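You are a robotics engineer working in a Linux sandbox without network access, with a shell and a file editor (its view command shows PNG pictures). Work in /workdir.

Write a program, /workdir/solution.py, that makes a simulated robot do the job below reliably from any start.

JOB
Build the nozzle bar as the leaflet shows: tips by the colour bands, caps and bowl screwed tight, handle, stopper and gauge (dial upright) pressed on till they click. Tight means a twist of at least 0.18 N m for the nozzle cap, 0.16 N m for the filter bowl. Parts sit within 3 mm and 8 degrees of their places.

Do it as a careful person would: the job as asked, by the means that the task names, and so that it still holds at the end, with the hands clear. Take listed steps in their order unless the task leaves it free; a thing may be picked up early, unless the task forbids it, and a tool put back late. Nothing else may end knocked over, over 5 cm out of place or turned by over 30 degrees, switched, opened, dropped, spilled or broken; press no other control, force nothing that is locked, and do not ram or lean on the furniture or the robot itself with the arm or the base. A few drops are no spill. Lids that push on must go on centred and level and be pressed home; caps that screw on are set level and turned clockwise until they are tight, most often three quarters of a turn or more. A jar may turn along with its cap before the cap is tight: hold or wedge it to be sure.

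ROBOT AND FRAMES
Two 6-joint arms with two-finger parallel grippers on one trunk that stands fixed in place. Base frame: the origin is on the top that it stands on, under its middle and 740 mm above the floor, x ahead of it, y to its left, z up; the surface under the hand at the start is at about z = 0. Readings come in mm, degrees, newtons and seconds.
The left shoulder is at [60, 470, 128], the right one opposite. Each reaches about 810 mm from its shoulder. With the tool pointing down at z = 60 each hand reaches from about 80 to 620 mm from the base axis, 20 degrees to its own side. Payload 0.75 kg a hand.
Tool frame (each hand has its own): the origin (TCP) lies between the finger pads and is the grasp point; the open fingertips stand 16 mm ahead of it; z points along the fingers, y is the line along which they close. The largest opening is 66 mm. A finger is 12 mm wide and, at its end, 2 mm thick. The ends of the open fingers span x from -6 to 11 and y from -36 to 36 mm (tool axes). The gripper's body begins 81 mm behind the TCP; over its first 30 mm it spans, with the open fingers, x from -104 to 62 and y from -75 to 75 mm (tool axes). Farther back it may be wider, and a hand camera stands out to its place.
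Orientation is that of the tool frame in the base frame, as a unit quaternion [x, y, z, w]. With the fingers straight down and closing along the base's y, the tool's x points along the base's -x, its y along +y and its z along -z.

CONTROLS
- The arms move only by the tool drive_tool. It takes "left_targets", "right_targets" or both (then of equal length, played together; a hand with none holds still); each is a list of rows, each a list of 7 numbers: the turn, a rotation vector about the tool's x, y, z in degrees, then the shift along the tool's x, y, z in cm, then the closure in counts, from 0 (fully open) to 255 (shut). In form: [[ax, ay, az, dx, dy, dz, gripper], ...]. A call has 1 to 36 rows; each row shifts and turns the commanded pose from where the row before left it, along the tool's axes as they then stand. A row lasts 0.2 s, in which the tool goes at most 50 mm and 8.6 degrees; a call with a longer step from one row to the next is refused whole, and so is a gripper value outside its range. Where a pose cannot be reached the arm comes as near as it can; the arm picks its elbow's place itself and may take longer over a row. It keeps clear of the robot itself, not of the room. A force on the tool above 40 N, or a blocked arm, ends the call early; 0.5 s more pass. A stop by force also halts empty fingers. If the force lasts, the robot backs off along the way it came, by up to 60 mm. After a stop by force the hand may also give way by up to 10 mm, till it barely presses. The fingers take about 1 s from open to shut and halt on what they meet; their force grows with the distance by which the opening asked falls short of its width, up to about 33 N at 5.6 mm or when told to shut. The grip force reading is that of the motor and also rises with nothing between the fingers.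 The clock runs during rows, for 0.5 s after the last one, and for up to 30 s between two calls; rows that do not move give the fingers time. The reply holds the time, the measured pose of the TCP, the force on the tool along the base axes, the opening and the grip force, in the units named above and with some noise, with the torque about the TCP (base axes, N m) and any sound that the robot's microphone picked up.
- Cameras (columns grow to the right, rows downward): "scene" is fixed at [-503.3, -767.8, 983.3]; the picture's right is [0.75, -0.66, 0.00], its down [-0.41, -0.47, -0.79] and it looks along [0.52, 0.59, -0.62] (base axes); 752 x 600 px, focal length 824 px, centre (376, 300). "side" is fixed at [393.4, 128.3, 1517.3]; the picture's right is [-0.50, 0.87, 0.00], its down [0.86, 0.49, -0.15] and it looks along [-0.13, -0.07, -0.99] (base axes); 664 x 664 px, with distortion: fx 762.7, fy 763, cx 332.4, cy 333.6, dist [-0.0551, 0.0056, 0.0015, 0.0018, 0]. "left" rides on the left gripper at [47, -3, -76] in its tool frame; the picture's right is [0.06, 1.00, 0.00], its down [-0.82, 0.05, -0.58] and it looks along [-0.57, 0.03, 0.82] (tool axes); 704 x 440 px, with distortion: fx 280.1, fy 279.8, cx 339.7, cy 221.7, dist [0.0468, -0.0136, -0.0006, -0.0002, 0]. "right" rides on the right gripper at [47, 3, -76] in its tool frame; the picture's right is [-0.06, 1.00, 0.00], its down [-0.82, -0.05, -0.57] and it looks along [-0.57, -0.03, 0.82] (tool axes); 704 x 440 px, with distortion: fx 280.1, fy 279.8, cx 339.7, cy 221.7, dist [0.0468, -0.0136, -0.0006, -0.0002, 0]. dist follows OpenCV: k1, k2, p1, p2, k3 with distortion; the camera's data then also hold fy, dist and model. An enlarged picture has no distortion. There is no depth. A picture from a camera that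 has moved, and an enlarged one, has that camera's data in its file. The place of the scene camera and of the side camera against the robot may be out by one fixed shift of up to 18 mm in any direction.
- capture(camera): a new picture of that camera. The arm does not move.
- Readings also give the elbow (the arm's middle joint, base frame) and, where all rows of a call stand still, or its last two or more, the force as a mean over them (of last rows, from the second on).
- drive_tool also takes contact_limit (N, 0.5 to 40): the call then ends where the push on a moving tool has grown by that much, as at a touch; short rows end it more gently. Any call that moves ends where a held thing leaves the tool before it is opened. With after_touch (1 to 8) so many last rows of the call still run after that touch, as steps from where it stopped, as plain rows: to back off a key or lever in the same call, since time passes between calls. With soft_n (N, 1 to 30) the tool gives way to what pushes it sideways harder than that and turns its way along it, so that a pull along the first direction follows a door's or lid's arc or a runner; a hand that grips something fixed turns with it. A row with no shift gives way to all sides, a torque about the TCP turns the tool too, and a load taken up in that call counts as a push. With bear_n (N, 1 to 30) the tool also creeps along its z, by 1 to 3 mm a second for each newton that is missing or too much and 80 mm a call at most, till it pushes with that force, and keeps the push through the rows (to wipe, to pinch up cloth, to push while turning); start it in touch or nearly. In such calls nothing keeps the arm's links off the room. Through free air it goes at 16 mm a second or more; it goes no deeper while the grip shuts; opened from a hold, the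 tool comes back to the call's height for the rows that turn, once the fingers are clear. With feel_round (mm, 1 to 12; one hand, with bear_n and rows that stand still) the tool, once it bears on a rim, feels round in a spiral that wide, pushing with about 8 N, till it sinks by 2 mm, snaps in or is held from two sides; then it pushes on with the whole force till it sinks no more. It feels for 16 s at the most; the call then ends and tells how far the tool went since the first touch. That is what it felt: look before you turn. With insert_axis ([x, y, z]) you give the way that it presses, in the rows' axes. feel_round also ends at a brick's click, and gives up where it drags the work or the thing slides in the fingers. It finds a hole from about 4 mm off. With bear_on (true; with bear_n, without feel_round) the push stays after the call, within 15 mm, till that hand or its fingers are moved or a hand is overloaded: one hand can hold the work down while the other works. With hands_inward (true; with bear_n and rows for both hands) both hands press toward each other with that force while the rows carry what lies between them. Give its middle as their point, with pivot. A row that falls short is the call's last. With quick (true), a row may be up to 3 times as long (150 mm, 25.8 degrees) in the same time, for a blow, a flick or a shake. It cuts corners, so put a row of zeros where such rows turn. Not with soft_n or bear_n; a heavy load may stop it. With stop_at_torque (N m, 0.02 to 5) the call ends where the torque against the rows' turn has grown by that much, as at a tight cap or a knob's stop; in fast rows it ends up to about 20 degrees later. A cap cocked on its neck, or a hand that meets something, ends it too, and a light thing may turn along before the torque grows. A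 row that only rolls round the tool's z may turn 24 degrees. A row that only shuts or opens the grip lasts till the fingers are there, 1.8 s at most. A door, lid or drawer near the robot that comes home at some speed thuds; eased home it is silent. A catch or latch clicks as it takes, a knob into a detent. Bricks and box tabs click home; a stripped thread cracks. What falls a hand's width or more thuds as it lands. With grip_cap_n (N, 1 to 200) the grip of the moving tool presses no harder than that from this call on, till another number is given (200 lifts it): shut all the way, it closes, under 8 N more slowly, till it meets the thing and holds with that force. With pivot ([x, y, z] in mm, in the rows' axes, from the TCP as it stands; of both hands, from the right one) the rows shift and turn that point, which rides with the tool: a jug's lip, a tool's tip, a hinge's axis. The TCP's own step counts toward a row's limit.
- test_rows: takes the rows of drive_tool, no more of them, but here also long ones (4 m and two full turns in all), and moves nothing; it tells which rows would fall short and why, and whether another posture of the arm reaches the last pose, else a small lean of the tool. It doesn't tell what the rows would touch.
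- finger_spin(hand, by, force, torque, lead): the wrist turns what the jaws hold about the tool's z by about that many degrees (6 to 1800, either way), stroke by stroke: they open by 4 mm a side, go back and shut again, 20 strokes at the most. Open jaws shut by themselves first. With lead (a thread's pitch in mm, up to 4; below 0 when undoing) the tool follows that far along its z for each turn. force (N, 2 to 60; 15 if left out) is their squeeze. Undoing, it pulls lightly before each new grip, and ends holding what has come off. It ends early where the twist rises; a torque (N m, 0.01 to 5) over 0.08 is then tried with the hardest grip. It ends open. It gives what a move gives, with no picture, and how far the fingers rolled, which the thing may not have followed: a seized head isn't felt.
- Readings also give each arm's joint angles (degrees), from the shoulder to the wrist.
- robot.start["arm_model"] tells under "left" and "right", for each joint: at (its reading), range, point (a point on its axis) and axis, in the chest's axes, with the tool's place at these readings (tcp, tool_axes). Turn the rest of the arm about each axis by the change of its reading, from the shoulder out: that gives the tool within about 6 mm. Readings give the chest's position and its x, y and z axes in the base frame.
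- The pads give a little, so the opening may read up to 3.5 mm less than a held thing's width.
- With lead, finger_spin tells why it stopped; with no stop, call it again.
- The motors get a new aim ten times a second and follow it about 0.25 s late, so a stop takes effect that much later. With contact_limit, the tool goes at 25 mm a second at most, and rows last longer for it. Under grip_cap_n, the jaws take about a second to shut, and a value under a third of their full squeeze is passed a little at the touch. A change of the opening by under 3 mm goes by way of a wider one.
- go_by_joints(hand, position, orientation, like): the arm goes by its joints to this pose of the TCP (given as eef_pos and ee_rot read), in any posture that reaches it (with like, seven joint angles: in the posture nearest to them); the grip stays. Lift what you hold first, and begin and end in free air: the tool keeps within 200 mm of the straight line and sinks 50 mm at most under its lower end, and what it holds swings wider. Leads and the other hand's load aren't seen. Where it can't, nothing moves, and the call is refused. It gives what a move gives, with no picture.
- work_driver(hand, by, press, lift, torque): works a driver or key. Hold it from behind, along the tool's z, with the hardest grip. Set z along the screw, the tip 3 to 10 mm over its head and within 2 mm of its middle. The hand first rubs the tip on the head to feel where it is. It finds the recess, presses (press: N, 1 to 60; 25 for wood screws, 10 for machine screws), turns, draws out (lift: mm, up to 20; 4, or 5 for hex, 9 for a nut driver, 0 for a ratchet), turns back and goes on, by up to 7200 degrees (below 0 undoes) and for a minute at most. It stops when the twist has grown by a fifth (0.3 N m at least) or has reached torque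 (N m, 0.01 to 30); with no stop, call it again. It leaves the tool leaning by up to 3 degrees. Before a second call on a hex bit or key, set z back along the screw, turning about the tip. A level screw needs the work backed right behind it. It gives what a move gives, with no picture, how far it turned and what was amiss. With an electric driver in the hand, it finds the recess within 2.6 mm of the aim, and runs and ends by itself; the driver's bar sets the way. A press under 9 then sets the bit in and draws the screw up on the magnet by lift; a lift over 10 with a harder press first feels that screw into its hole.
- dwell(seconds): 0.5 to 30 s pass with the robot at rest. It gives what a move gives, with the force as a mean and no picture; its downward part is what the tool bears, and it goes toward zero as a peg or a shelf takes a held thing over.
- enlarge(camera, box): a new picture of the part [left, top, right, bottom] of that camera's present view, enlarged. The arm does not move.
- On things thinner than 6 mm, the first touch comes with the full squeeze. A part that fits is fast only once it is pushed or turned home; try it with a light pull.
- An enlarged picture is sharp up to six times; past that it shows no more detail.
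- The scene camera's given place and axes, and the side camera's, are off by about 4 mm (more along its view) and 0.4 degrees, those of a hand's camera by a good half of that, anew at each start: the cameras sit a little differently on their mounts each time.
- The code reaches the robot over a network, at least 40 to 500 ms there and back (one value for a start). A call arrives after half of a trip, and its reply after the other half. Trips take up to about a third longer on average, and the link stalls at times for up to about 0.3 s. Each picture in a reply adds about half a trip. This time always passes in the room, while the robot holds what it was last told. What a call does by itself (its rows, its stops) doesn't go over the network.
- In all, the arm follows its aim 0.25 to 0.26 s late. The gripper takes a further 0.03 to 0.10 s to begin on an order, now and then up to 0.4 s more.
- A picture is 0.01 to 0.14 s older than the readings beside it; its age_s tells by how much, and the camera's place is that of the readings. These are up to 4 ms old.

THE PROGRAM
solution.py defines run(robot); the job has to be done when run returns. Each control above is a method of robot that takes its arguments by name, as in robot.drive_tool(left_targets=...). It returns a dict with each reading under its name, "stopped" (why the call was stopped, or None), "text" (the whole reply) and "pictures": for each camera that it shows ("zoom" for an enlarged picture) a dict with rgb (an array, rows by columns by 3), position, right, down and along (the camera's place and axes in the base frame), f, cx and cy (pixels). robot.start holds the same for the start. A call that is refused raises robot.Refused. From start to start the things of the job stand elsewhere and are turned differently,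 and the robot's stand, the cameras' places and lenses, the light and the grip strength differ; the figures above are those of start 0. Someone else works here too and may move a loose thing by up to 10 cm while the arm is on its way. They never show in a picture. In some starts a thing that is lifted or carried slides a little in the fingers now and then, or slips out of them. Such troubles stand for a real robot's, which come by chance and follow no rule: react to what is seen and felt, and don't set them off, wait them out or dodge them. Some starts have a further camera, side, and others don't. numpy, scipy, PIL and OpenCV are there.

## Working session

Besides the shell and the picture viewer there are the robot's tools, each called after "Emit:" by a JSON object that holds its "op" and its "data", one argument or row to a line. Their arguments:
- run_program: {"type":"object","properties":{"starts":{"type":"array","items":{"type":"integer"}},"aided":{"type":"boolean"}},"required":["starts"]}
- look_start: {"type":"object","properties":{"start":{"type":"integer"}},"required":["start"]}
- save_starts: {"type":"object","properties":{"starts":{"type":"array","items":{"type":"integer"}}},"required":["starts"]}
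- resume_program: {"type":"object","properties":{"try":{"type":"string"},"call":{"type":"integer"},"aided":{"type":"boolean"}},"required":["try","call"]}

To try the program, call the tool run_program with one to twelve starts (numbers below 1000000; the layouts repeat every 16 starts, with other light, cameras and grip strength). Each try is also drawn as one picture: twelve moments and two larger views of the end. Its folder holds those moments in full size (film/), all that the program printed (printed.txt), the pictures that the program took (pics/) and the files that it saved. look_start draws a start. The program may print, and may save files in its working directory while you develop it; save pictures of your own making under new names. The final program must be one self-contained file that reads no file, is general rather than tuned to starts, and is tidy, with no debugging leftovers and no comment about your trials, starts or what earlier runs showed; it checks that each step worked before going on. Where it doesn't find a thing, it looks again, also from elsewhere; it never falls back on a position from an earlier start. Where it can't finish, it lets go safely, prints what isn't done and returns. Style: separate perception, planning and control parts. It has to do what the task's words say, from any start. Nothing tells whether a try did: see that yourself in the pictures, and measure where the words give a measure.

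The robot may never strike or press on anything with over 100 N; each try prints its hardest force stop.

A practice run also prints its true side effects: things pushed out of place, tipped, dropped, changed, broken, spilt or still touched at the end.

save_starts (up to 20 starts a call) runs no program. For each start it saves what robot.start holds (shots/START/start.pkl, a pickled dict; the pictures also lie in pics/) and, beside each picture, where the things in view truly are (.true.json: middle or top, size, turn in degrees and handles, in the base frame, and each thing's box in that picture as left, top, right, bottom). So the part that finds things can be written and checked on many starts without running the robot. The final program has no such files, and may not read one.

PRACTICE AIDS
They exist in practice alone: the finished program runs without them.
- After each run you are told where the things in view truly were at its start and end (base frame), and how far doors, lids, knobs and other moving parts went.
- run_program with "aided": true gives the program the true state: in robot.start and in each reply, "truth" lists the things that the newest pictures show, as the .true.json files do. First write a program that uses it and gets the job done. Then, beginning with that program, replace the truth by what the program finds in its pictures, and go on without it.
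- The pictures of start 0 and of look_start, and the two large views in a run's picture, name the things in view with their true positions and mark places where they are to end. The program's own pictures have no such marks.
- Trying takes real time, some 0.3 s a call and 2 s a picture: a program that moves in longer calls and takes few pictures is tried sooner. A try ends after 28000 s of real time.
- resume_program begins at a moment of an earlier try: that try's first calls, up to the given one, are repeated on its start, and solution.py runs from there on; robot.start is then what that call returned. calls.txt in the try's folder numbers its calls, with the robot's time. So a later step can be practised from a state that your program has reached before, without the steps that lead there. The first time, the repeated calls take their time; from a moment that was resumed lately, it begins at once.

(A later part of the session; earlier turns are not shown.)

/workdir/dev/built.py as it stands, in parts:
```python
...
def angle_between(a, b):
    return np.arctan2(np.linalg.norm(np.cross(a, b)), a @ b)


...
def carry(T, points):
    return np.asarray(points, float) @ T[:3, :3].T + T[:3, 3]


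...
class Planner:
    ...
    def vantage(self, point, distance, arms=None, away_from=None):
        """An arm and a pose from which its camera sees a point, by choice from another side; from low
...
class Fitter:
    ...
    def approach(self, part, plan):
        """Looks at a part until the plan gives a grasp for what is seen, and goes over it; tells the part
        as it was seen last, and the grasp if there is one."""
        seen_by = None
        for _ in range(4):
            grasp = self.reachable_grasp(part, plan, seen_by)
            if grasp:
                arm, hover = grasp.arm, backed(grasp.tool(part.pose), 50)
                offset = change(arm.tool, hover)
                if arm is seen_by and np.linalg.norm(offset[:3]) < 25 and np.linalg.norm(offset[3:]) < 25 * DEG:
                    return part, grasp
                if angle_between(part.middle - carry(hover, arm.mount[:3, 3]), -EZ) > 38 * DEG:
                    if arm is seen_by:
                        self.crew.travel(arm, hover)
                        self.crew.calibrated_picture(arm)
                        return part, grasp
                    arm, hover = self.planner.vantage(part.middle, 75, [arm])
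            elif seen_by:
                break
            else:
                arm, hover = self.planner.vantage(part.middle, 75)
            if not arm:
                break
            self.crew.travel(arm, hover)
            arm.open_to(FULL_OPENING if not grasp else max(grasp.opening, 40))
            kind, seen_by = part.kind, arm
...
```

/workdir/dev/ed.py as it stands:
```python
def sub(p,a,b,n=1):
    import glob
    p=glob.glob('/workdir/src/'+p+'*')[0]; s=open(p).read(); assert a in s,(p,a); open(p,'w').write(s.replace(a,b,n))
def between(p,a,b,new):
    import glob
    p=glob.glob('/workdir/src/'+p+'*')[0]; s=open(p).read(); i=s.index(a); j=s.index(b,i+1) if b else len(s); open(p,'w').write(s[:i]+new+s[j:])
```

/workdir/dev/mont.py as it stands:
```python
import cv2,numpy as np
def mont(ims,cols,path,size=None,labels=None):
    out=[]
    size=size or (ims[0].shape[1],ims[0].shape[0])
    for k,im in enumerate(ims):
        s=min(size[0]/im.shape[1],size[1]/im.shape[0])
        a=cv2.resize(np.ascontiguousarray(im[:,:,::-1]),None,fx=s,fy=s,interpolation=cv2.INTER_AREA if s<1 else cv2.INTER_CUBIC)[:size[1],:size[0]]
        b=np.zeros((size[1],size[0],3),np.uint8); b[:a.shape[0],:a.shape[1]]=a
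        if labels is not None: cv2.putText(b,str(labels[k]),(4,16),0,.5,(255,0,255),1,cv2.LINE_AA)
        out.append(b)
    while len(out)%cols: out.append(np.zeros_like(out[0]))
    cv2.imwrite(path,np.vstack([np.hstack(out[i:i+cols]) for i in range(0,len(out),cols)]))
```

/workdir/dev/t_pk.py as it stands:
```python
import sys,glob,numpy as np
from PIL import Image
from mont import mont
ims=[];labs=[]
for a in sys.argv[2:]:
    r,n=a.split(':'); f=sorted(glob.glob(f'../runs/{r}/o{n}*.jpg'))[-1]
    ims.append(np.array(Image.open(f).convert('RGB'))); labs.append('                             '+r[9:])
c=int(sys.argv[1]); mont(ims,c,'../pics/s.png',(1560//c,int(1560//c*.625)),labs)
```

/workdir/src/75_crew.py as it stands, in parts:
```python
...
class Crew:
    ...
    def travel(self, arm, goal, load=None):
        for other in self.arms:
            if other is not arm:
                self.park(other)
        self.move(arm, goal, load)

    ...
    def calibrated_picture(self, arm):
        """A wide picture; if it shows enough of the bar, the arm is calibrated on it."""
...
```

```bash
cd /workdir/dev; sed -n 2041,2068p ../runs/036_start134/log.txt | cut -c1-200; awk '/^\[1284 2142\]  shove/{f=1} f' ../runs/036_start134/log.txt | grep -v "calibrate\|fit \|BEHIND\|FOLLOW\|see_load\|settle" | cut -c1-200 | head -40
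```

```text
[1132 1749] ==== ADVANCE pressure gauge try 1
[1132 1749] pick pressure gauge@[214.9  63.5   1. ] t0.3 y0.1 pressure gauge
[1132 1749]  approach pressure gauge@[214.9  63.5   1. ] t0.3 y0.1 function
[1132 1749]   choose_grasp G(right lean0 w44 o59 c0.0) 
[1132 1749]   move right [215.6  65.   89.2] t179.7 y-135.2 None
[1135 1756]   fit 652_calibrated_picture score 0.33 n 198 chg [-0.1  0.2  1.6  0.  -0.1  0.1]
[1135 1756]   calibrate right base [8.4 5.8 1. ] t0.0 y0.4 off [ 0.2 -0.2  0.4 -1.5  1.2 -0.2] 
[1135 1756]   stock 653 0.6s 3 new [] lost []
[1136 1756]   examine 654 pressure gauge@[214.6  65.3   1.1] t0.1 y100.0 moved [ 0.1 -0.2  0.2] True
[1136 1756]   choose_grasp G(right lean0 w44 o59 c0.2) 
[1136 1756]   move right [214.8  66.8  89.3] t179.9 y-105.1 None
[1138 1760]   fit 655_calibrated_picture score 0.51 n 62 chg [ 0.   0.5  1.4  0.1 -0.1  0.1]
[1138 1760]   stock 656 0.3s 3 new [] lost []
[1139 1760]   examine 657 pressure gauge@[214.5  65.9   0.8] t0.2 y100.0 moved [-0.2  0.5 -0.2] True
[1139 1760]   choose_grasp G(right lean0 w44 o59 c0.2) 
[1139 1760]   move right [213.4  67.   89. ] t179.8 y-60.1 None
[1141 1765]   fit 658_calibrated_picture score 0.19 n 20 chg [-0.5  1.5  0.6  0.2 -0.   0.2]
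[1141 1765]   stock 659 0.3s 3 new [] lost []
[1142 1765]   examine 660 pressure gauge@[214.3  65.7   0.9] t0.1 y100.0 moved [-0.1 -0.1  0. ] True
[1142 1765]   choose_grasp G(right lean0 w44 o59 c0.3) 
[1142 1765]   move right [212.8  65.5  89.1] t179.9 y-0.1 None
[1144 1771]   fit 661_calibrated_picture score 0.00 n 0 chg [0. 0. 0. 0. 0. 0.]
[1144 1771]   stock 662 0.2s 3 new [] lost []
[1145 1771]   examine 663 pressure gauge@[214.   65.6   0.9] t0.1 y100.1 moved [-0.3 -0.1  0. ] True
[1145 1771]   => approach (pressure gauge@[214.   65.6   0.9] t0.1 y100.1, None)
[1145 1771]  shove pressure gauge@[214.   65.6   0.9] t0.1 y100.1
[1145 1771]   shove None (8.2s)
pressure gauge: the pressure gauge can't be gripped where it lay
[1284 2142]  shove pressure gauge@[214.1  65.6   0.9] t0.1 y100.0
[1284 2142]   shove None (7.4s)
pressure gauge: the pressure gauge can't be gripped where it lay
[1284 2142] recover pressure gauge
[1286 2153]  look_at (214.70, 65.19, 19.50) 150
[1286 2153]   move right [ 290. -440.  260.] t180.0 y180.0
[1287 2161]   move left [206.   80.3 169.5] t180.0 y120.0 None
[1289 2165]   stock 763 0.8s 4 new ['pressure gauge@[214.9  65.4   0.7] t0.2 y0.0'] lost []
[1289 2165] ==== ADVANCE pressure gauge try 9
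[1289 2165] pick pressure gauge@[214.9  65.4   0.7] t0.2 y0.0 pressure gauge
[1289 2165]  approach pressure gauge@[214.9  65.4   0.7] t0.2 y0.0 function
[1289 2165]   choose_grasp G(right lean0 w44 o59 c0.0) (1.0s)
[1289 2165]   move left [290. 440. 260.] t180.0 y180.0
[1290 2171]   move right [215.1  66.9  88.9] t179.9 y-105.1 None
[1293 2177]   stock 765 0.4s 4 new [] lost []
[1294 2177]   examine 766 pressure gauge@[214.5  65.3   0.9] t0.2 y100.0 moved [ 0.1 -0.2  0.1] True
[1294 2177]   choose_grasp G(right lean0 w44 o59 c0.1) 
[1294 2177]   => approach (pressure gauge@[214.5  65.3   0.9] t0.2 y100.0, G(right lean0 w44 o59 c0.1))
[1294 2177]  close_in pressure gauge@[214.5  65.3   0.9] t0.2 y100.0 G(right lean0 w44 o59 c0.1)
[1300 2188]   reach_down True miss [-0.1  0.7  0.8] F [ 0.9  3.3 -1.6] 
[1301 2190]   grip F [ 1.   3.3 -0.4] z 38.7 open 42.0 LATCHED   
[1301 2190]   => close_in pressure gauge@[214.6  65.6   0.9] t0.1 y100.1
[1303 2192] choose_placing P(True [ 425. -175.   56.] t0.0 y0.0 c0.3) 
[1303 2192] insert pressure gauge [ 425. -175.   56.] t0.0 y0.0
[1303 2192]  move right [ 424.2 -174.7  122.1] t179.4 y170.0 pressure gauge@[-1.3 -0.2 37.4] t179.4 y170.0
[1305 2198]  SIGHT foot [-3.8  0.3 81.6] axis [ 1.1 -1.2]
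[1311 2203]  SIGHT foot [ 0.1  0.1 69. ] axis [0.4 0.1]
[1313 2207] SAID drive_tool: heard: snap
[1314 2207]  SIGHT foot [-0.3 -0.4 54.5] axis [1.2 0.7]
[1314 2207]  => insert True
[1314 2207] press right
[1314 2207] release
[1316 2210]  => release pressure gauge@[ 424.8 -175.    54.4] t1.5 y0.0
[1316 2210] inspect right pressure gauge pressure gauge@[ 424.8 -175.    54.4] t1.5 y0.0
[1317 2210] move right [ 290. -440.  260.] t180.0 y180.0
The nozzle bar is built.
```

```bash
cd /workdir/dev; python3 - <<'EOF'
from ed import *
sub('80','''        seen_by = None
        for _ in range(4):
''','''        seen_by = None
        for looks in range(4):
''')
sub('80','''                if angle_between(part.middle - carry(hover, arm.mount[:3, 3]), -EZ) > 38 * DEG:
                    if arm is seen_by:
                        self.crew.travel(arm, hover)
                        self.crew.calibrated_picture(arm)
                        return part, grasp
                    arm, hover = self.planner.vantage(part.middle, 75, [arm])
''','''                oblique = angle_between(part.middle - carry(hover, arm.mount[:3, 3]), -EZ) > 38 * DEG
                if looks == 3 or arm is seen_by and (oblique or looks == 2):
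                    self.crew.travel(arm, hover)
                    self.crew.calibrated_picture(arm)
                    return part, grasp
                if oblique:
                    arm, hover = self.planner.vantage(part.middle, 75, [arm])
''')
EOF
awk '/ADVANCE nozzle cap 2 try 1/{f=1} /ADVANCE nozzle cap 2 try 5/{f=0} f' ../runs/036_start130/log.txt | grep "ADVANCE\|stock\|examine\|pick\|^n" | cut -c1-220;  awk '/ADVANCE nozzle cap 2 try 1/{f=1} /ADVANCE nozzle cap 2 try 3/{f=0} f' ../runs/036_start131/log.txt | grep -v "calibrate\|FOLLOW" | cut -c1-200 | head -24; awk '/ADVANCE filter screen try 1/{f=1} /ADVANCE filter screen try 3/{f=0} f' ../runs/036_start139/log.txt | grep -v "calibrate\|FOLLOW" | cut -c1-200 | head -24
```

```text
[365 526] ==== ADVANCE nozzle cap 2 try 1
[365 526] pick nozzle cap@[192.5 271.9  -0.8] t0.1 y-3.0 nozzle cap 2
[367 531]   stock 235 0.3s 12 new ['nozzle cap@[143.4 263.9  -1.5] t0.2 y0.6'] lost ['nozzle cap@[192.5 271.9  -0.8] t0.1 y-3.0']
[368 531]   examine 236 None moved None 
nozzle cap 2: the nozzle cap isn't where it was
[373 538]   stock 238 0.7s 11 new [] lost ['nozzle cap@[143.4 263.9  -1.5] t0.2 y0.6']
[373 538] ==== ADVANCE nozzle cap 2 try 2
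[373 538] pick nozzle cap@[566.6 618.9   0.4] t0.0 y0.0 nozzle cap 2
[376 546]   stock 240 0.0s 11 new [] lost []
[377 546]   examine 241 None moved None 
nozzle cap 2: the nozzle cap isn't where it was
[382 552]   stock 243 0.0s 10 new [] lost []
[382 552] ==== ADVANCE nozzle cap 2 try 3
[382 552] pick nozzle cap@[383.4 611.6  16.2] t90.1 y-0.6 nozzle cap 2
[385 574]   stock 245 0.0s 10 new [] lost []
[386 574]   examine 246 None moved None 
nozzle cap 2: the nozzle cap isn't where it was
[391 582]   stock 248 0.0s 9 new [] lost []
[391 582] ==== ADVANCE nozzle cap 2 try 4
[391 582] pick nozzle cap@[ 207.  -243.9   -0.2] t0.3 y-0.0 nozzle cap 2
[395 594]   stock 250 0.5s 9 new [] lost []
[396 594]   examine 251 nozzle cap@[ 207.1 -242.6    0.2] t0.1 y0.0 moved [ 0.1 -0.   0.4] 
[401 608] ==== ADVANCE nozzle cap 2 try 1
[401 608] pick nozzle cap@[ 85.3 351.9   0.6] t0.1 y-0.0 nozzle cap 2
[401 608]  approach nozzle cap@[ 85.3 351.9   0.6] t0.1 y-0.0 function
[401 608]   choose_grasp G(left lean9 w32 o47 c2.6) 
[401 608]   move left [ 89.4 343.2  72. ] t171.0 y115.8 None
[403 615]   stock 255 0.2s 9 new [] lost []
[404 615]   examine 256 nozzle cap@[ 86.8 352.2  -0.2] t0.2 y-0.0 moved [ 0.  -0.1  0.1] 
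[404 615]   choose_grasp G(left lean9 w32 o47 c2.1) 
[405 615] SAID test_rows: every row is in reach
[405 615]   => approach (nozzle cap@[ 86.8 352.2  -0.2] t0.2 y-0.0, G(left lean9 w32 o47 c2.1))
[405 615]  close_in nozzle cap@[ 86.8 352.2  -0.2] t0.2 y-0.0 G(left lean9 w32 o47 c2.1)
[407 618]   fit 257_pinpoint score 0.43 n 331 chg [ 0.1 -0.1 -0.2  0.3 -0.   0.1]
[408 620]   settle miss [-0.5 -0.4 -3.9] F [ 0.2 -0.2  0.8] 
[410 623] SAID drive_tool: left hand out of reach, approached as far as the arm can: row 1 (row 1: the arm would meet the robot's body; short by 5.0 mm and 1.0 degrees)
[410 623]   reach_down False miss [-0.2  0.3 -5. ] F [-0.9 -0.2  1.6] 
nozzle cap 2: the fingers haven't got the nozzle cap as they should
[410 623] recover nozzle cap 2
[412 626]  look_at (85.27, 351.88, 19.50) 150
[412 626]   move left [ 76.5 367.  169.5] t180.0 y120.0 None
[415 630]   stock 259 0.5s 9 new [] lost []
[415 630] ==== ADVANCE nozzle cap 2 try 2
[415 630] pick nozzle cap@[ 86.1 352.3   0.3] t0.1 y-0.0 nozzle cap 2
[415 630]  approach nozzle cap@[ 86.1 352.3   0.3] t0.1 y-0.0 function
[415 630]   choose_grasp G(left lean9 w32 o47 c8.3) 
[615 1095] ==== ADVANCE filter screen try 1
[615 1095] pick filter screen@[454.1 -27.3   0.9] t1.0 y3.7 filter screen
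[615 1095]  approach filter screen@[454.1 -27.3   0.9] t1.0 y3.7 function
[615 1095]   choose_grasp G(right lean2 w24 o39 c4.3) (1.2s)
[615 1095]   move right [454.5 -29.1 105.1] t177.8 y3.2 None
[618 1101]   stock 352 1.0s 7 new [] lost []
[619 1101]   examine 353 filter screen@[453.8 -28.    0.5] t0.7 y0.0 moved [-0.2  0.   0.4] 
[619 1101]   choose_grasp G(left lean24 w24 o32 c8.9) (1.1s)
[619 1101]   move right [ 290. -440.  260.] t180.0 y180.0
[620 1112]   move left [415.7   9.6 137.3] t150.0 y-94.1 None
[621 1117]    BEHIND ['move', 'travel'] [-0.6 -2.6  7.6] F [-2.8  4.  -0.3] 
[623 1118]   stock 355 0.2s 7 new [] lost []
[624 1118]   examine 356 filter screen@[455.3 -28.8  -0.2] t0.9 y0.1 moved [ 0.7 -0.8 -0.7] 
[624 1118]   choose_grasp G(left lean23 w24 o32 c9.9) (1.2s)
[624 1118]   move left [436.7 -15.8  99.6] t156.0 y143.9 None
[626 1127]   => approach (filter screen@[455.3 -28.8  -0.2] t0.9 y0.1, G(left lean23 w24 o32 c9.9))
[626 1127]  close_in filter screen@[455.3 -28.8  -0.2] t0.9 y0.1 G(left lean23 w24 o32 c9.9)
[629 1130]   fit 358_pinpoint score 0.00 n 0 chg [0. 0. 0. 0. 0. 0.]
filter screen: the filter screen has moved
[629 1130] recover filter screen
[631 1134]  look_at (454.01, -27.81, 19.50) 150
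[631 1134]   move left [290. 440. 260.] t180.0 y180.0
[632 1139]   move right [413.3 -65.1 160.1] t165.0 y-150.6 None
[633 1143]    BEHIND ['move', 'travel'] [-4.4  3.5  6.8] F [-3.2 -3.7 -0.9] 
```

```bash
cd /workdir/dev; python3 t_pk.py 3 036_start130:0367 036_start130:0373 036_start130:0376 036_start130:0385 036_start139:0629 036_start156:0329; grep "cap@\[ *1[34][0-9]" ../runs/036_start130/log.txt | grep "stock\|pick" | cut -c1-200
```

```text
[367 531]   stock 235 0.3s 12 new ['nozzle cap@[143.4 263.9  -1.5] t0.2 y0.6'] lost ['nozzle cap@[192.5 271.9  -0.8] t0.1 y-3.0']
[373 538]   stock 238 0.7s 11 new [] lost ['nozzle cap@[143.4 263.9  -1.5] t0.2 y0.6']
```

View /workdir/pics/s.png

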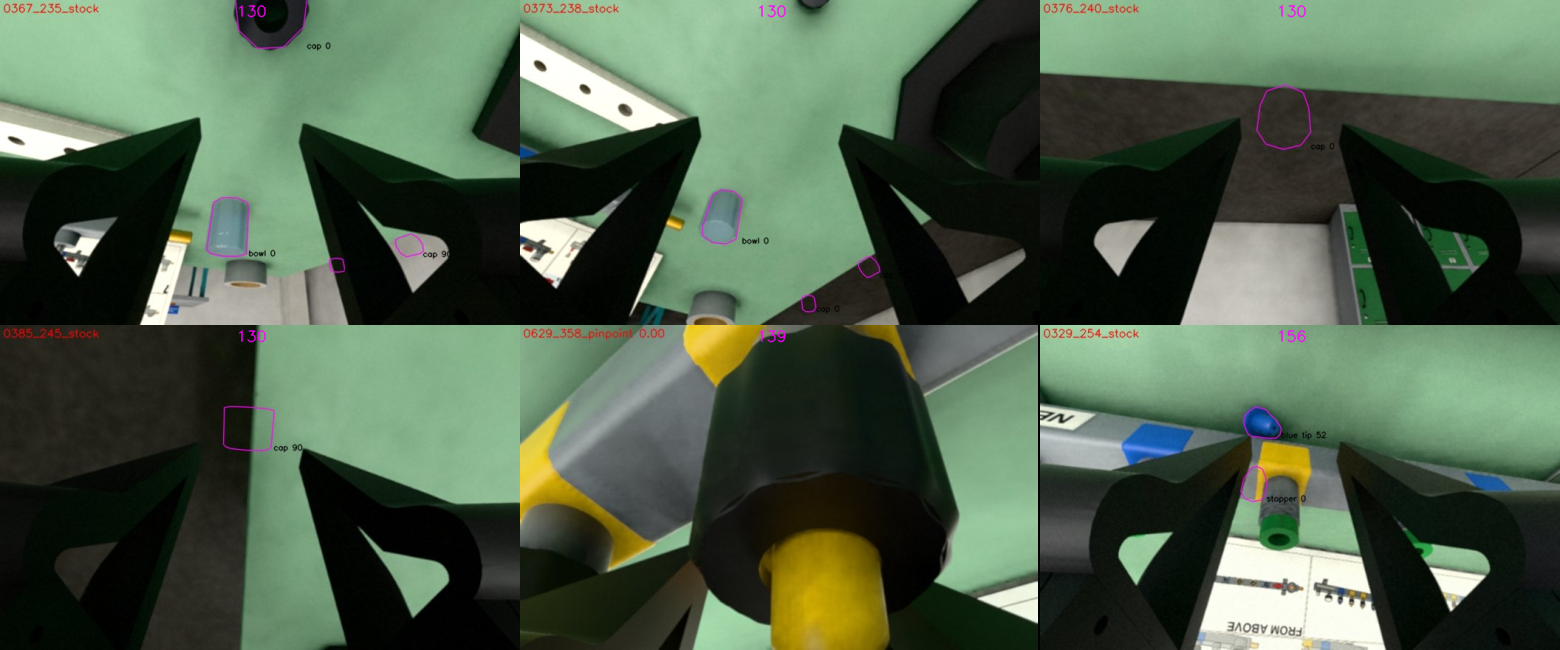

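```bash
cd /workdir/dev; awk '/ADVANCE valve handle try 1/{f=1} /ADVANCE stopper try 1/{f=0} f' ../runs/036_start139/log.txt | grep -v "calibrate\|FOLLOW\|BEHIND" | cut -c1-200 | tail -62; ls ../runs/036_start139 | grep -v "^[of][0-9]\|^ck"
```

```text
[806 1434]   fit 441_see_load score 0.38 n 248 chg [ 0.   0.1 -0.   0.3 -0.1 -0.2]
[806 1434]  see_load hold [ 2.8  0.1 18.9] t178.7 y-90.5 
[806 1434]  stock 442 0.5s 6 new [] lost []
[808 1438]  settle miss [-1.   2.1  0.3] F [0.2 0.2 0.1] 
[809 1440]  release
[811 1444]   => release valve handle@[150.8  79.6   0.2] t0.4 y-134.9
[811 1444]  => set_down True
[811 1444] ==== ADVANCE valve handle try 2
[811 1444] pick valve handle@[150.  80.   0.] t0.0 y-135.0 valve handle
[811 1444]  approach valve handle@[150.  80.   0.] t0.0 y-135.0 function
[811 1444]   choose_grasp G(left lean0 w22 o37 c0.1) 
[811 1444]   move right [ 290. -440.  260.] t180.0 y180.0
[812 1450]   move left [151.4  78.6  68.7] t180.0 y135.0 None
[815 1456]   stock 444 0.4s 6 new [] lost ['pressure gauge@[334.3   1.4  22.4] t90.1 y135.2']
[816 1456]   examine 445 valve handle@[150.2  77.5   1.7] t0.9 y45.5 moved [-0.  -0.   0.5] 
[816 1456]   choose_grasp G(left lean1 w22 o37 c0.1) 
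[816 1456]   => approach (valve handle@[150.2  77.5   1.7] t0.9 y45.5, G(left lean1 w22 o37 c0.1))
[816 1456]  close_in valve handle@[150.2  77.5   1.7] t0.9 y45.5 G(left lean1 w22 o37 c0.1)
[819 1461]   fit 446_pinpoint score 0.28 n 243 chg [-0.1  0.3  0.   0.6  0.  -0.1]
[819 1461]   settle miss [-1.   0.8 -4.6] F [ 0.  -0.8  1. ] 
[820 1464]    settle miss [-0.4  0.4  0.4] F [-0.1 -0.1  0.6] 
[820 1464]   reach_down True miss [-0.4  0.4  0.4] F [-0.1 -0.1  0.6] 
[821 1465]   grip F [-0.5 -2.4  5.4] z 19.4 open 20.8    
[821 1465]   => close_in valve handle@[149.9  77.6   1.7] t1.5 y45.4
[823 1467]   fit 447_see_load score 0.36 n 264 chg [ 0.2  0.1 -0.1  0.3 -0.3  0.2]
[823 1467]   fit 448_see_load score 0.38 n 260 chg [ 0.3  0.2 -0.1  0.6 -0.6  0.2]
[823 1467]   fit 449_see_load score 0.32 n 303 chg [ 0.  -0.   0.   0.1 -0.5 -0.1]
[823 1467]  see_load hold [ 2.8  0.2 17.8] t178.8 y89.6 
[823 1467] choose_placing P(True [415.5 134.9  67. ] t0.0 y1.5 c0.4) 
[823 1467] insert valve handle [415.5 134.9  67. ] t0.0 y1.5
[823 1467]  move left [415.4 132.5 110.4] t178.8 y91.1 valve handle@[ 2.8  0.2 17.8] t178.8 y89.6
[825 1472]   fit 450_see_load score 0.27 n 264 chg [ 0.   0.   0.1 -0.3 -0.1 -0.3]
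[825 1472]   fit 451_see_load score 0.27 n 264 chg [ 0.  -0.   0.1 -0.5 -0.2 -0.3]
[825 1472]  see_load hold [ 2.8  0.3 17.7] t179.1 y89.9 
[825 1472]  fit 452_sight_socket score 0.34 n 180 chg [-0.4  0.4  0.3  0.1 -0.1 -0.3]
[826 1472]  fit 453_sight_socket score 0.35 n 163 chg [-0.   0.4  0.   0.1 -0.1 -0.2]
[826 1472]  fit 454_sight_socket score 0.34 n 174 chg [-0.3  0.1  0.2  0.1 -0.  -0.1]
[826 1472]  SIGHT foot [-2.4 -1.7 91. ] axis [0.5 1.2]
[828 1475]  settle miss [-0.   0.4  1.8] F [ 0.7 -0.7  0.5] 
[829 1475]   fit 455_see_load score 0.29 n 265 chg [ 0.   0.   0.1  0.  -0.1 -0. ]
[829 1475]   fit 456_see_load score 0.29 n 264 chg [ 0.   0.   0.1 -0.  -0.1 -0. ]
[829 1475]  see_load hold [ 2.8  0.3 17.6] t179.0 y89.9 
[829 1475]  fit 457_sight_socket score 0.35 n 223 chg [-0.4  0.2  0.9 -0.   0.1 -0.1]
[830 1475]  fit 458_sight_socket score 0.32 n 204 chg [-0.1 -0.2  0.3  0.  -0.  -0.1]
[830 1475]  fit 459_sight_socket score 0.35 n 221 chg [-0.3  0.2  0.2 -0.   0.1 -0.1]
[830 1475]  SIGHT foot [ 0.2 -0.1 76.9] axis [-0.1 -0.7]
[830 1475]  settle miss [-0.2  0.1  1.6] F [ 0.7 -0.7  0.5] 
[831 1479] SAID drive_tool: heard: snap
[832 1479]   fit 460_see_load score 0.31 n 242 chg [ 0.2 -0.2 -0.5 -0.4 -0.6 -8.6]
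[832 1479]   fit 461_see_load score 0.30 n 243 chg [ 0.3 -0.2 -0.6 -0.6 -0.8 -8.7]
[832 1479]  see_load hold [ 2.7  0.5 18.1] t178.9 y98.5 
[832 1479]  fit 462_sight_socket score 0.33 n 254 chg [ 0.   0.4  1.3 -0.2  0.2 -0.1]
[833 1479]  fit 463_sight_socket score 0.32 n 186 chg [ 0.2  0.1  0.1  0.1 -0.1 -0.1]
[833 1479]  fit 464_sight_socket score 0.34 n 255 chg [-0.2  0.1  0.3 -0.   0.1 -0.1]
[833 1479]  SIGHT foot [ 0.2 -0.  63.4] axis [-0.  -1.1]
[833 1479]  => insert True
[833 1479] release
[835 1483]  => release valve handle@[416.3 135.1  63.9] t1.2 y-7.5
[835 1483] inspect left valve handle valve handle@[416.3 135.1  63.9] t1.2 y-7.5
[836 1483]  fit 465_inspect score 0.36 n 268 chg [-0.   0.7  0.9 -0.1  0.1 -0.1]
[836 1483]  fit 466_inspect score 0.33 n 218 chg [-0.1 -0.2 -4.   1.1  0.3 -0.1]
[836 1483]  fit 467_inspect score 0.34 n 210 chg [-0.5  0.4 -0.4  0.7  0.5 -0. ]
calls.txt
film
film.png
log.txt
pics
printed.txt
solution.py
```

```bash
cd /workdir; wc -l src/*; cat src/80_fitter*
```

```text
    19 src/00_head.py
   103 src/10_geometry.py
   164 src/20_solids.py
   170 src/30_models.py
   263 src/40_fit.py
   108 src/50_survey.py
   231 src/55_parts.py
   146 src/57_world.py
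    65 src/60_linkage.py
   487 src/65_planner.py
   275 src/70_arm.py
   162 src/75_crew.py
    66 src/78_turner.py
   439 src/80_fitter.py
   128 src/90_job.py
  2826 total


# ======================================================================================
# Control: handling the parts
# ======================================================================================

BUMP = 15  # N, at which a hand that reaches for a part stops


@dataclass(eq=False)
class Step:
    """A part to go into a socket at y along the bar. The heights are those of its foot: where it
    has to pass a rim, where it comes to rest by itself and where it is home."""
    name: str
    kind: Kind
    y: float
    rims: tuple
    rest: float
    home: float
    finish: str = ""
    covers: "Step" = None
    part: Part = None
    done: bool = False
    last_seen: np.ndarray = None
    tries: int = 0
    pressed: bool = False  # whether its part has been pressed since it was put on
    wound: float = 0.0  # the angle by which its part has been screwed on

    @property
    def entry(self):
        return self.rims[0]

    @property
    def is_due(self):
        return not self.covers or self.covers.done


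class Fitter:
    def __init__(self, crew):
        self.crew, self.world, self.planner = crew, crew.world, crew.planner
        self.grasp = self.load = None

    @property
    def held(self):
        return Part(self.load.kind, self.grasp.arm.tool @ self.grasp.hold, dial_read=self.load.dial_read)

    # ----- picking up

    def approach(self, part, plan):
        """Looks at a part until the plan gives a grasp for what is seen, and goes over it; tells the part
        as it was seen last, and the grasp if there is one."""
        seen_by = None
        for looks in range(4):
            grasp = self.reachable_grasp(part, plan, seen_by)
            if grasp:
                arm, hover = grasp.arm, backed(grasp.tool(part.pose), 50)
                offset = change(arm.tool, hover)
                if arm is seen_by and np.linalg.norm(offset[:3]) < 25 and np.linalg.norm(offset[3:]) < 25 * DEG:
                    return part, grasp
                oblique = angle_between(part.middle - carry(hover, arm.mount[:3, 3]), -EZ) > 38 * DEG
                if looks == 3 or arm is seen_by and (oblique or looks == 2):
                    self.crew.travel(arm, hover)
                    self.crew.calibrated_picture(arm)
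                    return part, grasp
                if oblique:
                    arm, hover = self.planner.vantage(part.middle, 75, [arm])
            elif seen_by:
                break
            else:
                arm, hover = self.planner.vantage(part.middle, 75)
            if not arm:
                break
            self.crew.travel(arm, hover)
            arm.open_to(FULL_OPENING if not grasp else max(grasp.opening, 40))
            kind, seen_by = part.kind, arm
            part = self.look_again(arm, part)
            if not part or part.kind is not kind:
                self.planner.failures += [(arm, hover), (arm, backed(hover, -50))]
                raise Setback(f"the {kind.name} isn't where it was")
        return part, None

    def reachable_grasp(self, part, plan, arm):
        """The plan's grasp; for an arm that is over the part, one that its controller allows."""
        for _ in range(12):
            grasp = plan(part)
            if not grasp or grasp.arm is not arm:
                return grasp
            tool = grasp.tool(part.pose)
            if not near_robot(self.crew.arms, part.middle) or arm.can_reach([backed(tool, 50), tool], grasp.opening):
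                return grasp
            self.planner.barred.append((arm, tool))
        return None

    def look_again(self, arm, part):
        view = self.crew.calibrated_picture(arm)
        if part in self.world.fitted:
            return part
        self.world.take_stock(view)
        near = [other for other in self.world.loose if other.kind.paint == part.kind.paint
                and np.linalg.norm(other.middle - part.middle) < 25]
        return self.crew.examine(arm, near[0] if near else part)

    def close_in(self, part, grasp):
        """From over a part, brings the open fingers round it and shuts them; tells where it is."""
        arm, kind = grasp.arm, part.kind
        self.planner.failures.append((arm, grasp.tool(part.pose)))
        arm.open_to(grasp.opening)
        if arm.glide(backed(grasp.tool(part.pose), 24), 14.0, contact_limit=BUMP):
            raise Setback(f"the hand has met something over the {kind.name}")
        pose = self.crew.pinpoint(arm, part)
        pose = upright(pose) if part in self.world.fitted else pose
        goal = grasp.tool(pose)
        arm.settle(backed(goal, 20), kind.pad, sideways=1.5, upward=5)
        if self.reach_down(arm, goal, kind.pad):
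            arm.grip()
            if arm.opening > grasp.width + 2 and kind.deepest > 0:
                arm.open_to(grasp.opening)
                self.reach_down(arm, frame(2 * pose[:3, 2]) @ arm.tool, kind.pad)
                arm.grip()
            if grasp.width - 4.5 < arm.opening < grasp.width + 2:
                grasp.hold, grasp.score = between_fingers(inverse(arm.tool) @ pose, kind), 0
                self.planner.failures.pop()
                return Part(kind, pose, dial_read=part.dial_read)
            if arm.opening < 4 and part in self.world.loose:
                self.world.forget(part)
        arm.open_to(grasp.opening)
        raise Setback(f"the fingers haven't got the {kind.name} as they should")

    def reach_down(self, arm, goal, point):
        """Lowers the open fingers to a pose, or to the table if that is as low; tells whether they got there."""
        touch = arm.push + 4
        for _ in range(2):
            if arm.miss(goal, point)[2] < -4 and arm.push < touch + 3:
                arm.follow(arm.line(goal), 8.0, contact_limit=BUMP)
        if arm.miss(goal, point)[2] < -4:
            return False
        on_table = carry(goal, grid(PAD_XS, [0], [PAD_END]))[:, 2].min() < 1.5
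        arm.settle(goal, point, sideways=0.8 if on_table else 1.3, upward=1.3, most_push=touch)
        for _ in range(3 * on_table):
            if arm.push < touch - 1:
                arm.shift(-1.5 * EZ, 1)
        return True

    def shove(self, part):
        """Moves a loose part out of a tight place, if that can be done."""
        shove = self.planner.shove(part) if part in self.world.loose else None
        self.world.forget(part)
        if not shove:
            return
        arm, start = shove.arm, shove.start
        self.planner.failures.append((arm, start))
        self.crew.travel(arm, backed(start, 40))
        arm.open_to(shove.opening)
        self.crew.calibrated_picture(arm)
        arm.glide(backed(start, 8), 10.0)
        arm.settle(start, (0, 0, PAD_END), sideways=1.2, upward=1.5)
        if shove.pinches:
            arm.grip()
        arm.glide(frame(shove.stroke) @ start, 10.0)
        arm.open_to(shove.opening)
        self.back_off(arm)
        self.world.loose.append(Part(part.kind, frame(shove.stroke) @ part.pose))

    def pick(self, part, step):
        step.last_seen = part.middle
        part, grasp = self.approach(part, lambda part: self.planner.choose_grasp(part, step))
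        if not grasp:
            self.shove(part)
            raise Setback(f"the {part.kind.name} can't be gripped where it lay")
        gripped = self.close_in(part, grasp)
        self.world.forget(part)
        self.grasp, self.load, step.part = grasp, gripped, None
        grasp.arm.glide(self.planner.way_out(grasp, part), 12.0)
        self.check_grip()
        self.see_load(grasp.arm.close_up([self.held.middle]), either_way_up=part.kind in (CAP, HANDLE))

    @property
    def has_load(self):
        return bool(self.load) and self.grasp.arm.opening > self.grasp.width - 7

    def check_grip(self):
        if not self.has_load:
            raise Setback(f"the {self.load.kind.name} has slipped from the fingers")

    def see_load(self, view, either_way_up=False):
        """Measures how the part sits in the fingers, which shade it; it may have slid or pivoted."""
        grasp, held, others = self.grasp, self.held, self.world.solids()
        axes = grasp.arm.tool @ frame(held.kind.pad)

        def fit_from(guess, shift, turn):
            return fit(view, held.kind.solids, guess, spread_at(guess, axes, shift, turn), others,
                       slack=held.kind.slack, shade=1.0)

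        found = fit_from(held.pose, (1, 0.5, 1.2), (0.7, 1.2, 3))
        widest = 0 if found.score > max(0.62 * grasp.score, 0.25) else 26 if found.score > 0.14 else 78
        guesses = [axes @ frame(R=rot(EY * pivot * DEG)) @ inverse(axes) @ held.pose
                   for pivot in range(-widest, widest + 1, 13)]
        options = [fit_from(guess, (3, 0.7, 5), (1.5, 10, 10)) for guess in guesses]
        found = max((option for option in options if outweighs(option, found)),
                    key=lambda option: option.score, default=found)
        if either_way_up:
            over = fit_from(found.pose @ held.kind.flip, 1, 1.5)
            found = over if over.score > 1.04 * found.score + 0.005 else found
        self.load.pose, grasp.score = found.pose, max(grasp.score, found.score)
        read_dial(view, self.load)
        grasp.hold = inverse(grasp.arm.tool) @ self.load.pose

    # ----- putting down

    def carry_to(self, pose):
        self.crew.travel(self.grasp.arm, self.grasp.tool(pose), Part(self.load.kind, self.grasp.hold))
        self.check_grip()

    def release(self):
        """Opens the fingers and backs off; tells where the part was let go."""
        arm, part = self.grasp.arm, self.held
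        self.grasp = self.load = None
        arm.open_to(arm.opening + 11)
        self.back_off(arm)
        return part

    def back_off(self, arm):
        arm.glide(backed(arm.tool, 38), 12.0)

    def set_down(self, pose):
        """Looks whether a spot on the table is free, and if so puts the held part there."""
        arm, kind = self.grasp.arm, self.load.kind
        self.carry_to(lifted(pose, 66))
        view = arm.picture()
        self.see_load(arm.close_up([self.held.middle]))
        view.riders += placed(kind.solids, inverse(arm.mount) @ self.grasp.hold)
        self.world.take_stock(view)
        if not self.planner.has_room(self.grasp, kind, pose):
            return False
        arm.settle(self.grasp.tool(lifted(pose, 6)), self.grasp.hold[:3, 3], sideways=3, upward=3)
        arm.glide(self.grasp.tool(lifted(pose, -3.5)), 3.0)
        self.check_grip()
        self.release()
        self.world.loose.append(Part(kind, pose))
        return True

    def sight_socket(self, step):
        """Measures the held part and the bar in one picture; tells the bar's pose. If the part hides
        much of the bar, a wide picture helps."""
        arm, world = self.grasp.arm, self.world
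        view = arm.close_up([self.held.middle, carry(world.bar, (0, step.y, step.entry - 15))])
        self.see_load(view)
        doubt = arm.uncertainty(world.bar)
        found = world.fit_bar(view, doubt, self.held.solids)
        if found.count < 300:
            wide = world.fit_bar(arm.picture(), doubt, self.held.solids)
            if wide.score > 0.2:
                doubt = np.linalg.inv(np.linalg.inv(doubt) + 0.5 * wide.information)
                found = world.fit_bar(view, doubt, self.held.solids, wide.pose)
        if found.score < 0.12:
            raise Setback("the socket can't be made out")
        return found.pose

    def aim(self, step, turn, height):
        """Brings the held part over its socket, with its foot at this height, until a picture shows it there;
        tells the bar's pose."""
        arm = self.grasp.arm
        for _ in range(4):
            bar = self.sight_socket(step)
            goal, foot = self.grasp.tool(bar @ frame((0, step.y, height), turn)), self.grasp.hold[:3, 3]
            if not within_range(arm.angles_for(goal), -4 * DEG):
                raise Setback("the socket is out of reach")
            miss = np.linalg.norm(arm.miss(goal, foot) * (1, 1, 0.2))
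            arm.settle(goal, foot, sideways=0.5, upward=2.5)
            if miss < 1.2:
                break
        self.check_grip()
        return bar

    def insert(self, step, pose):
        """Takes the held part past each rim of its socket in turn; tells whether it went in."""
        arm, last = self.grasp.arm, step.rims[-1]
        turn = (inverse(self.world.bar) @ pose)[:3, :3]

        def foot():
            return (inverse(bar) @ self.held.pose)[2, 3]

        def lower(distance):
            goal = frame(-distance * bar[:3, 2]) @ arm.tool
            if abs(distance) < 16:
                arm.trim(goal, self.grasp.hold[:3, 3], True, 4.0)
            else:
                arm.follow(arm.line(goal), 4.0)
            self.check_grip()

        over = lifted(pose, step.entry + 18 - step.rest)
        self.carry_to(over)
        self.planner.failures.append((arm, self.grasp.tool(over)))
        step.last_seen = self.held.middle
        for rim in step.rims:
            below, past = max(rim - 8, step.rest - 2), max(rim - 3.2, (rim + step.rest) / 2)
            for attempt in range(3):
                bar = self.aim(step, turn, rim + 4)
                lower(foot() - below)
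                if foot() > past and attempt and rim == last and lean(self.grasp.hold) < 26 * DEG:
                    arm.feel_in(-bar[:3, 2])
                    lower(foot() - below)
                if foot() < past:
                    break
                lower(below - rim - 6)
            else:
                break
        else:
            if below > step.rest:
                lower(foot() - step.rest + 2)
            bar = self.sight_socket(step)
            offset = carry(inverse(bar) @ self.held.pose, (0, 0, last - foot()))[:2] - (0, step.y)
            if foot() < (last + step.rest) / 2 + 1 and np.linalg.norm(offset) < 3.5:
                self.planner.failures.pop()
                return True
        lower(foot() - step.entry - 14)
        if step.kind is BOWL and rim == step.entry:  # it bore on the screen, so its closed end is down
            self.grasp.hold = self.grasp.hold @ BOWL.flip
        return False

    def press(self, arm):
        """Pushes down till something clicks or the force is high, and eases off."""
        pushed = 0
        while not arm.latched and arm.push < 30 and pushed < 50:
            if arm.shift(-4 * EZ, 2):
                return
            pushed += 4
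        while pushed > 0 and arm.push > 9:
            way = min(0.5 * arm.push, pushed)
            arm.shift(way * EZ, 3)
            pushed -= way

    def deliver(self, step, socket=True):
        """Takes the held part to its socket, or to where it can be gripped better."""
        arm = self.grasp.arm
        for _ in range(3):
            placing = self.planner.choose_placing(self.grasp, step, self.load.turn_known, socket)
            arm.latched = False
            if not placing:
                break
            if not placing.in_socket:
                if self.set_down(placing.pose):
                    step.last_seen = placing.pose[:3, 3]
                    return
            elif self.insert(step, placing.pose):
                step.pressed = (step.finish == "press" and is_turned_right(self.held, self.world.bar)
                                and lean(self.grasp.hold) < 15 * DEG)
                if step.pressed:
                    self.press(arm)
                self.inspect(arm, step, self.release())
                if step.finish != "screw":
                    step.done = self.is_home(step) and (arm.latched or not step.finish)
                return
        raise Setback(f"the {step.kind.name} doesn't go in")

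    def inspect(self, arm, step, part):
        """Sees how a part that was let go sits in its socket, and whether a cap has its tip; notes that."""
        world, kind = self.world, step.kind
        world.forget(step.part)
        step.part, step.last_seen = None, part.middle
        view = arm.close_up([part.middle])
        bar = world.fit_bar(view, arm.uncertainty(world.bar), part.solids).pose
        view.camera = world.bar @ inverse(bar) @ view.camera
        pose = world.bar @ inverse(bar) @ part.pose
        seated = world.bar @ frame((0, step.y, step.rest), rot(EZ * heading((inverse(world.bar) @ pose)[:3, 0])))
        found = max((fit(view, kind.solids, guess, spread_at(guess, guess @ frame((0, 0, step.entry - step.rest)),
                                                             (0.7, 0.7, 3), (turn, turn, 5)), world.solids(), slack=kind.slack)
                     for guess, turn in ((seated, 1), (pose, 3))), key=lambda option: option.score)
        if found.score < 0.12:
            raise Setback(f"the {kind.name} isn't in its socket")
        step.part = Part(kind, found.pose)
        read_dial(view, step.part)
        world.fitted.append(step.part)
        under = step.covers
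        if kind is CAP and under.part and not step.wound and is_missing(view, under.part, world.solids(under.part)):
            world.forget(under.part)
            under.part, under.done = None, False
            raise Setback(f"the {under.kind.name} under it has come off")

    def revisit(self, step):
        """Looks whether a step's socket holds its part, and notes what is seen."""
        part = step.part or Part(step.kind, self.world.bar @ frame((0, step.y, step.rest)))
        arm, tool = self.planner.vantage(carry(self.world.bar, (0, step.y, step.rest + step.kind.height)), 45)
        if arm:
            self.crew.travel(arm, tool)
            arm.open_to(FULL_OPENING)
            step.done = False
            self.inspect(arm, step, part)
            step.done = not step.finish and self.is_home(step)

    def is_home(self, step):
        pose = inverse(self.world.bar) @ step.part.pose
        return pose[2, 3] < step.home + 2.5 and tilt(pose) < 6 * DEG

    # ----- making fast

    def grip_seated(self, step, style=PLAIN):
        def plan(part):
            grasps = self.planner.grasps(part, self.planner.obstacles(part), PITCHES[:4], style)
            return min(grasps, key=lambda grasp: grasp.cost + lean(grasp.hold) / DEG, default=None)

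        step.part.pose = upright(step.part.pose)
        part, grasp = self.approach(step.part, plan)
        if not grasp:
            raise Setback(f"no way to grip the {part.kind.name}")
        return self.close_in(part, grasp), grasp

    def screw(self, step):
        """Screws a part on till it is tight; what an earlier try has wound on is undone first."""
        part, grasp = self.grip_seated(step, DEEP)
        arm, due = grasp.arm, (step.rest - step.home) / THREAD_PITCH * 2 * np.pi
        stroke = self.planner.stroke(arm, step.part, min(grasp.width + 9, FULL_OPENING))
        if stroke[1] - stroke[0] < 30 * DEG:
            self.planner.failures.append((arm, arm.tool))
            raise Setback(f"no room to turn the {step.kind.name}")
        turner = Turner(arm, grasp.width, stroke, step.wound)
        try:
            if step.wound:
                turner.undo()
            tight = turner.screw_on(1.5 * due)
        finally:
            step.wound = turner.wound
            arm.open_to(grasp.opening)
        self.back_off(arm)
        self.inspect(arm, step, Part(part.kind, lifted(part.pose, step.home - part.pose[2, 3])))
        home = self.is_home(step) or step.kind is BOWL and step.wound > due  # glass shows poorly
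        step.done = tight and home and step.wound > 0.6 * due
        if not step.done:
            raise Setback(f"the {step.kind.name} isn't tight and home yet")

    def press_home(self, step):
        part, grasp = self.grip_seated(step)
        arm = grasp.arm
        self.grasp, self.load, step.pressed, arm.latched = grasp, part, True, False
        self.press(arm)
        self.inspect(arm, step, self.release())
        step.done = arm.latched and self.is_home(step)
        if not step.done:
            raise Setback(f"the {step.kind.name} hasn't clicked")
```

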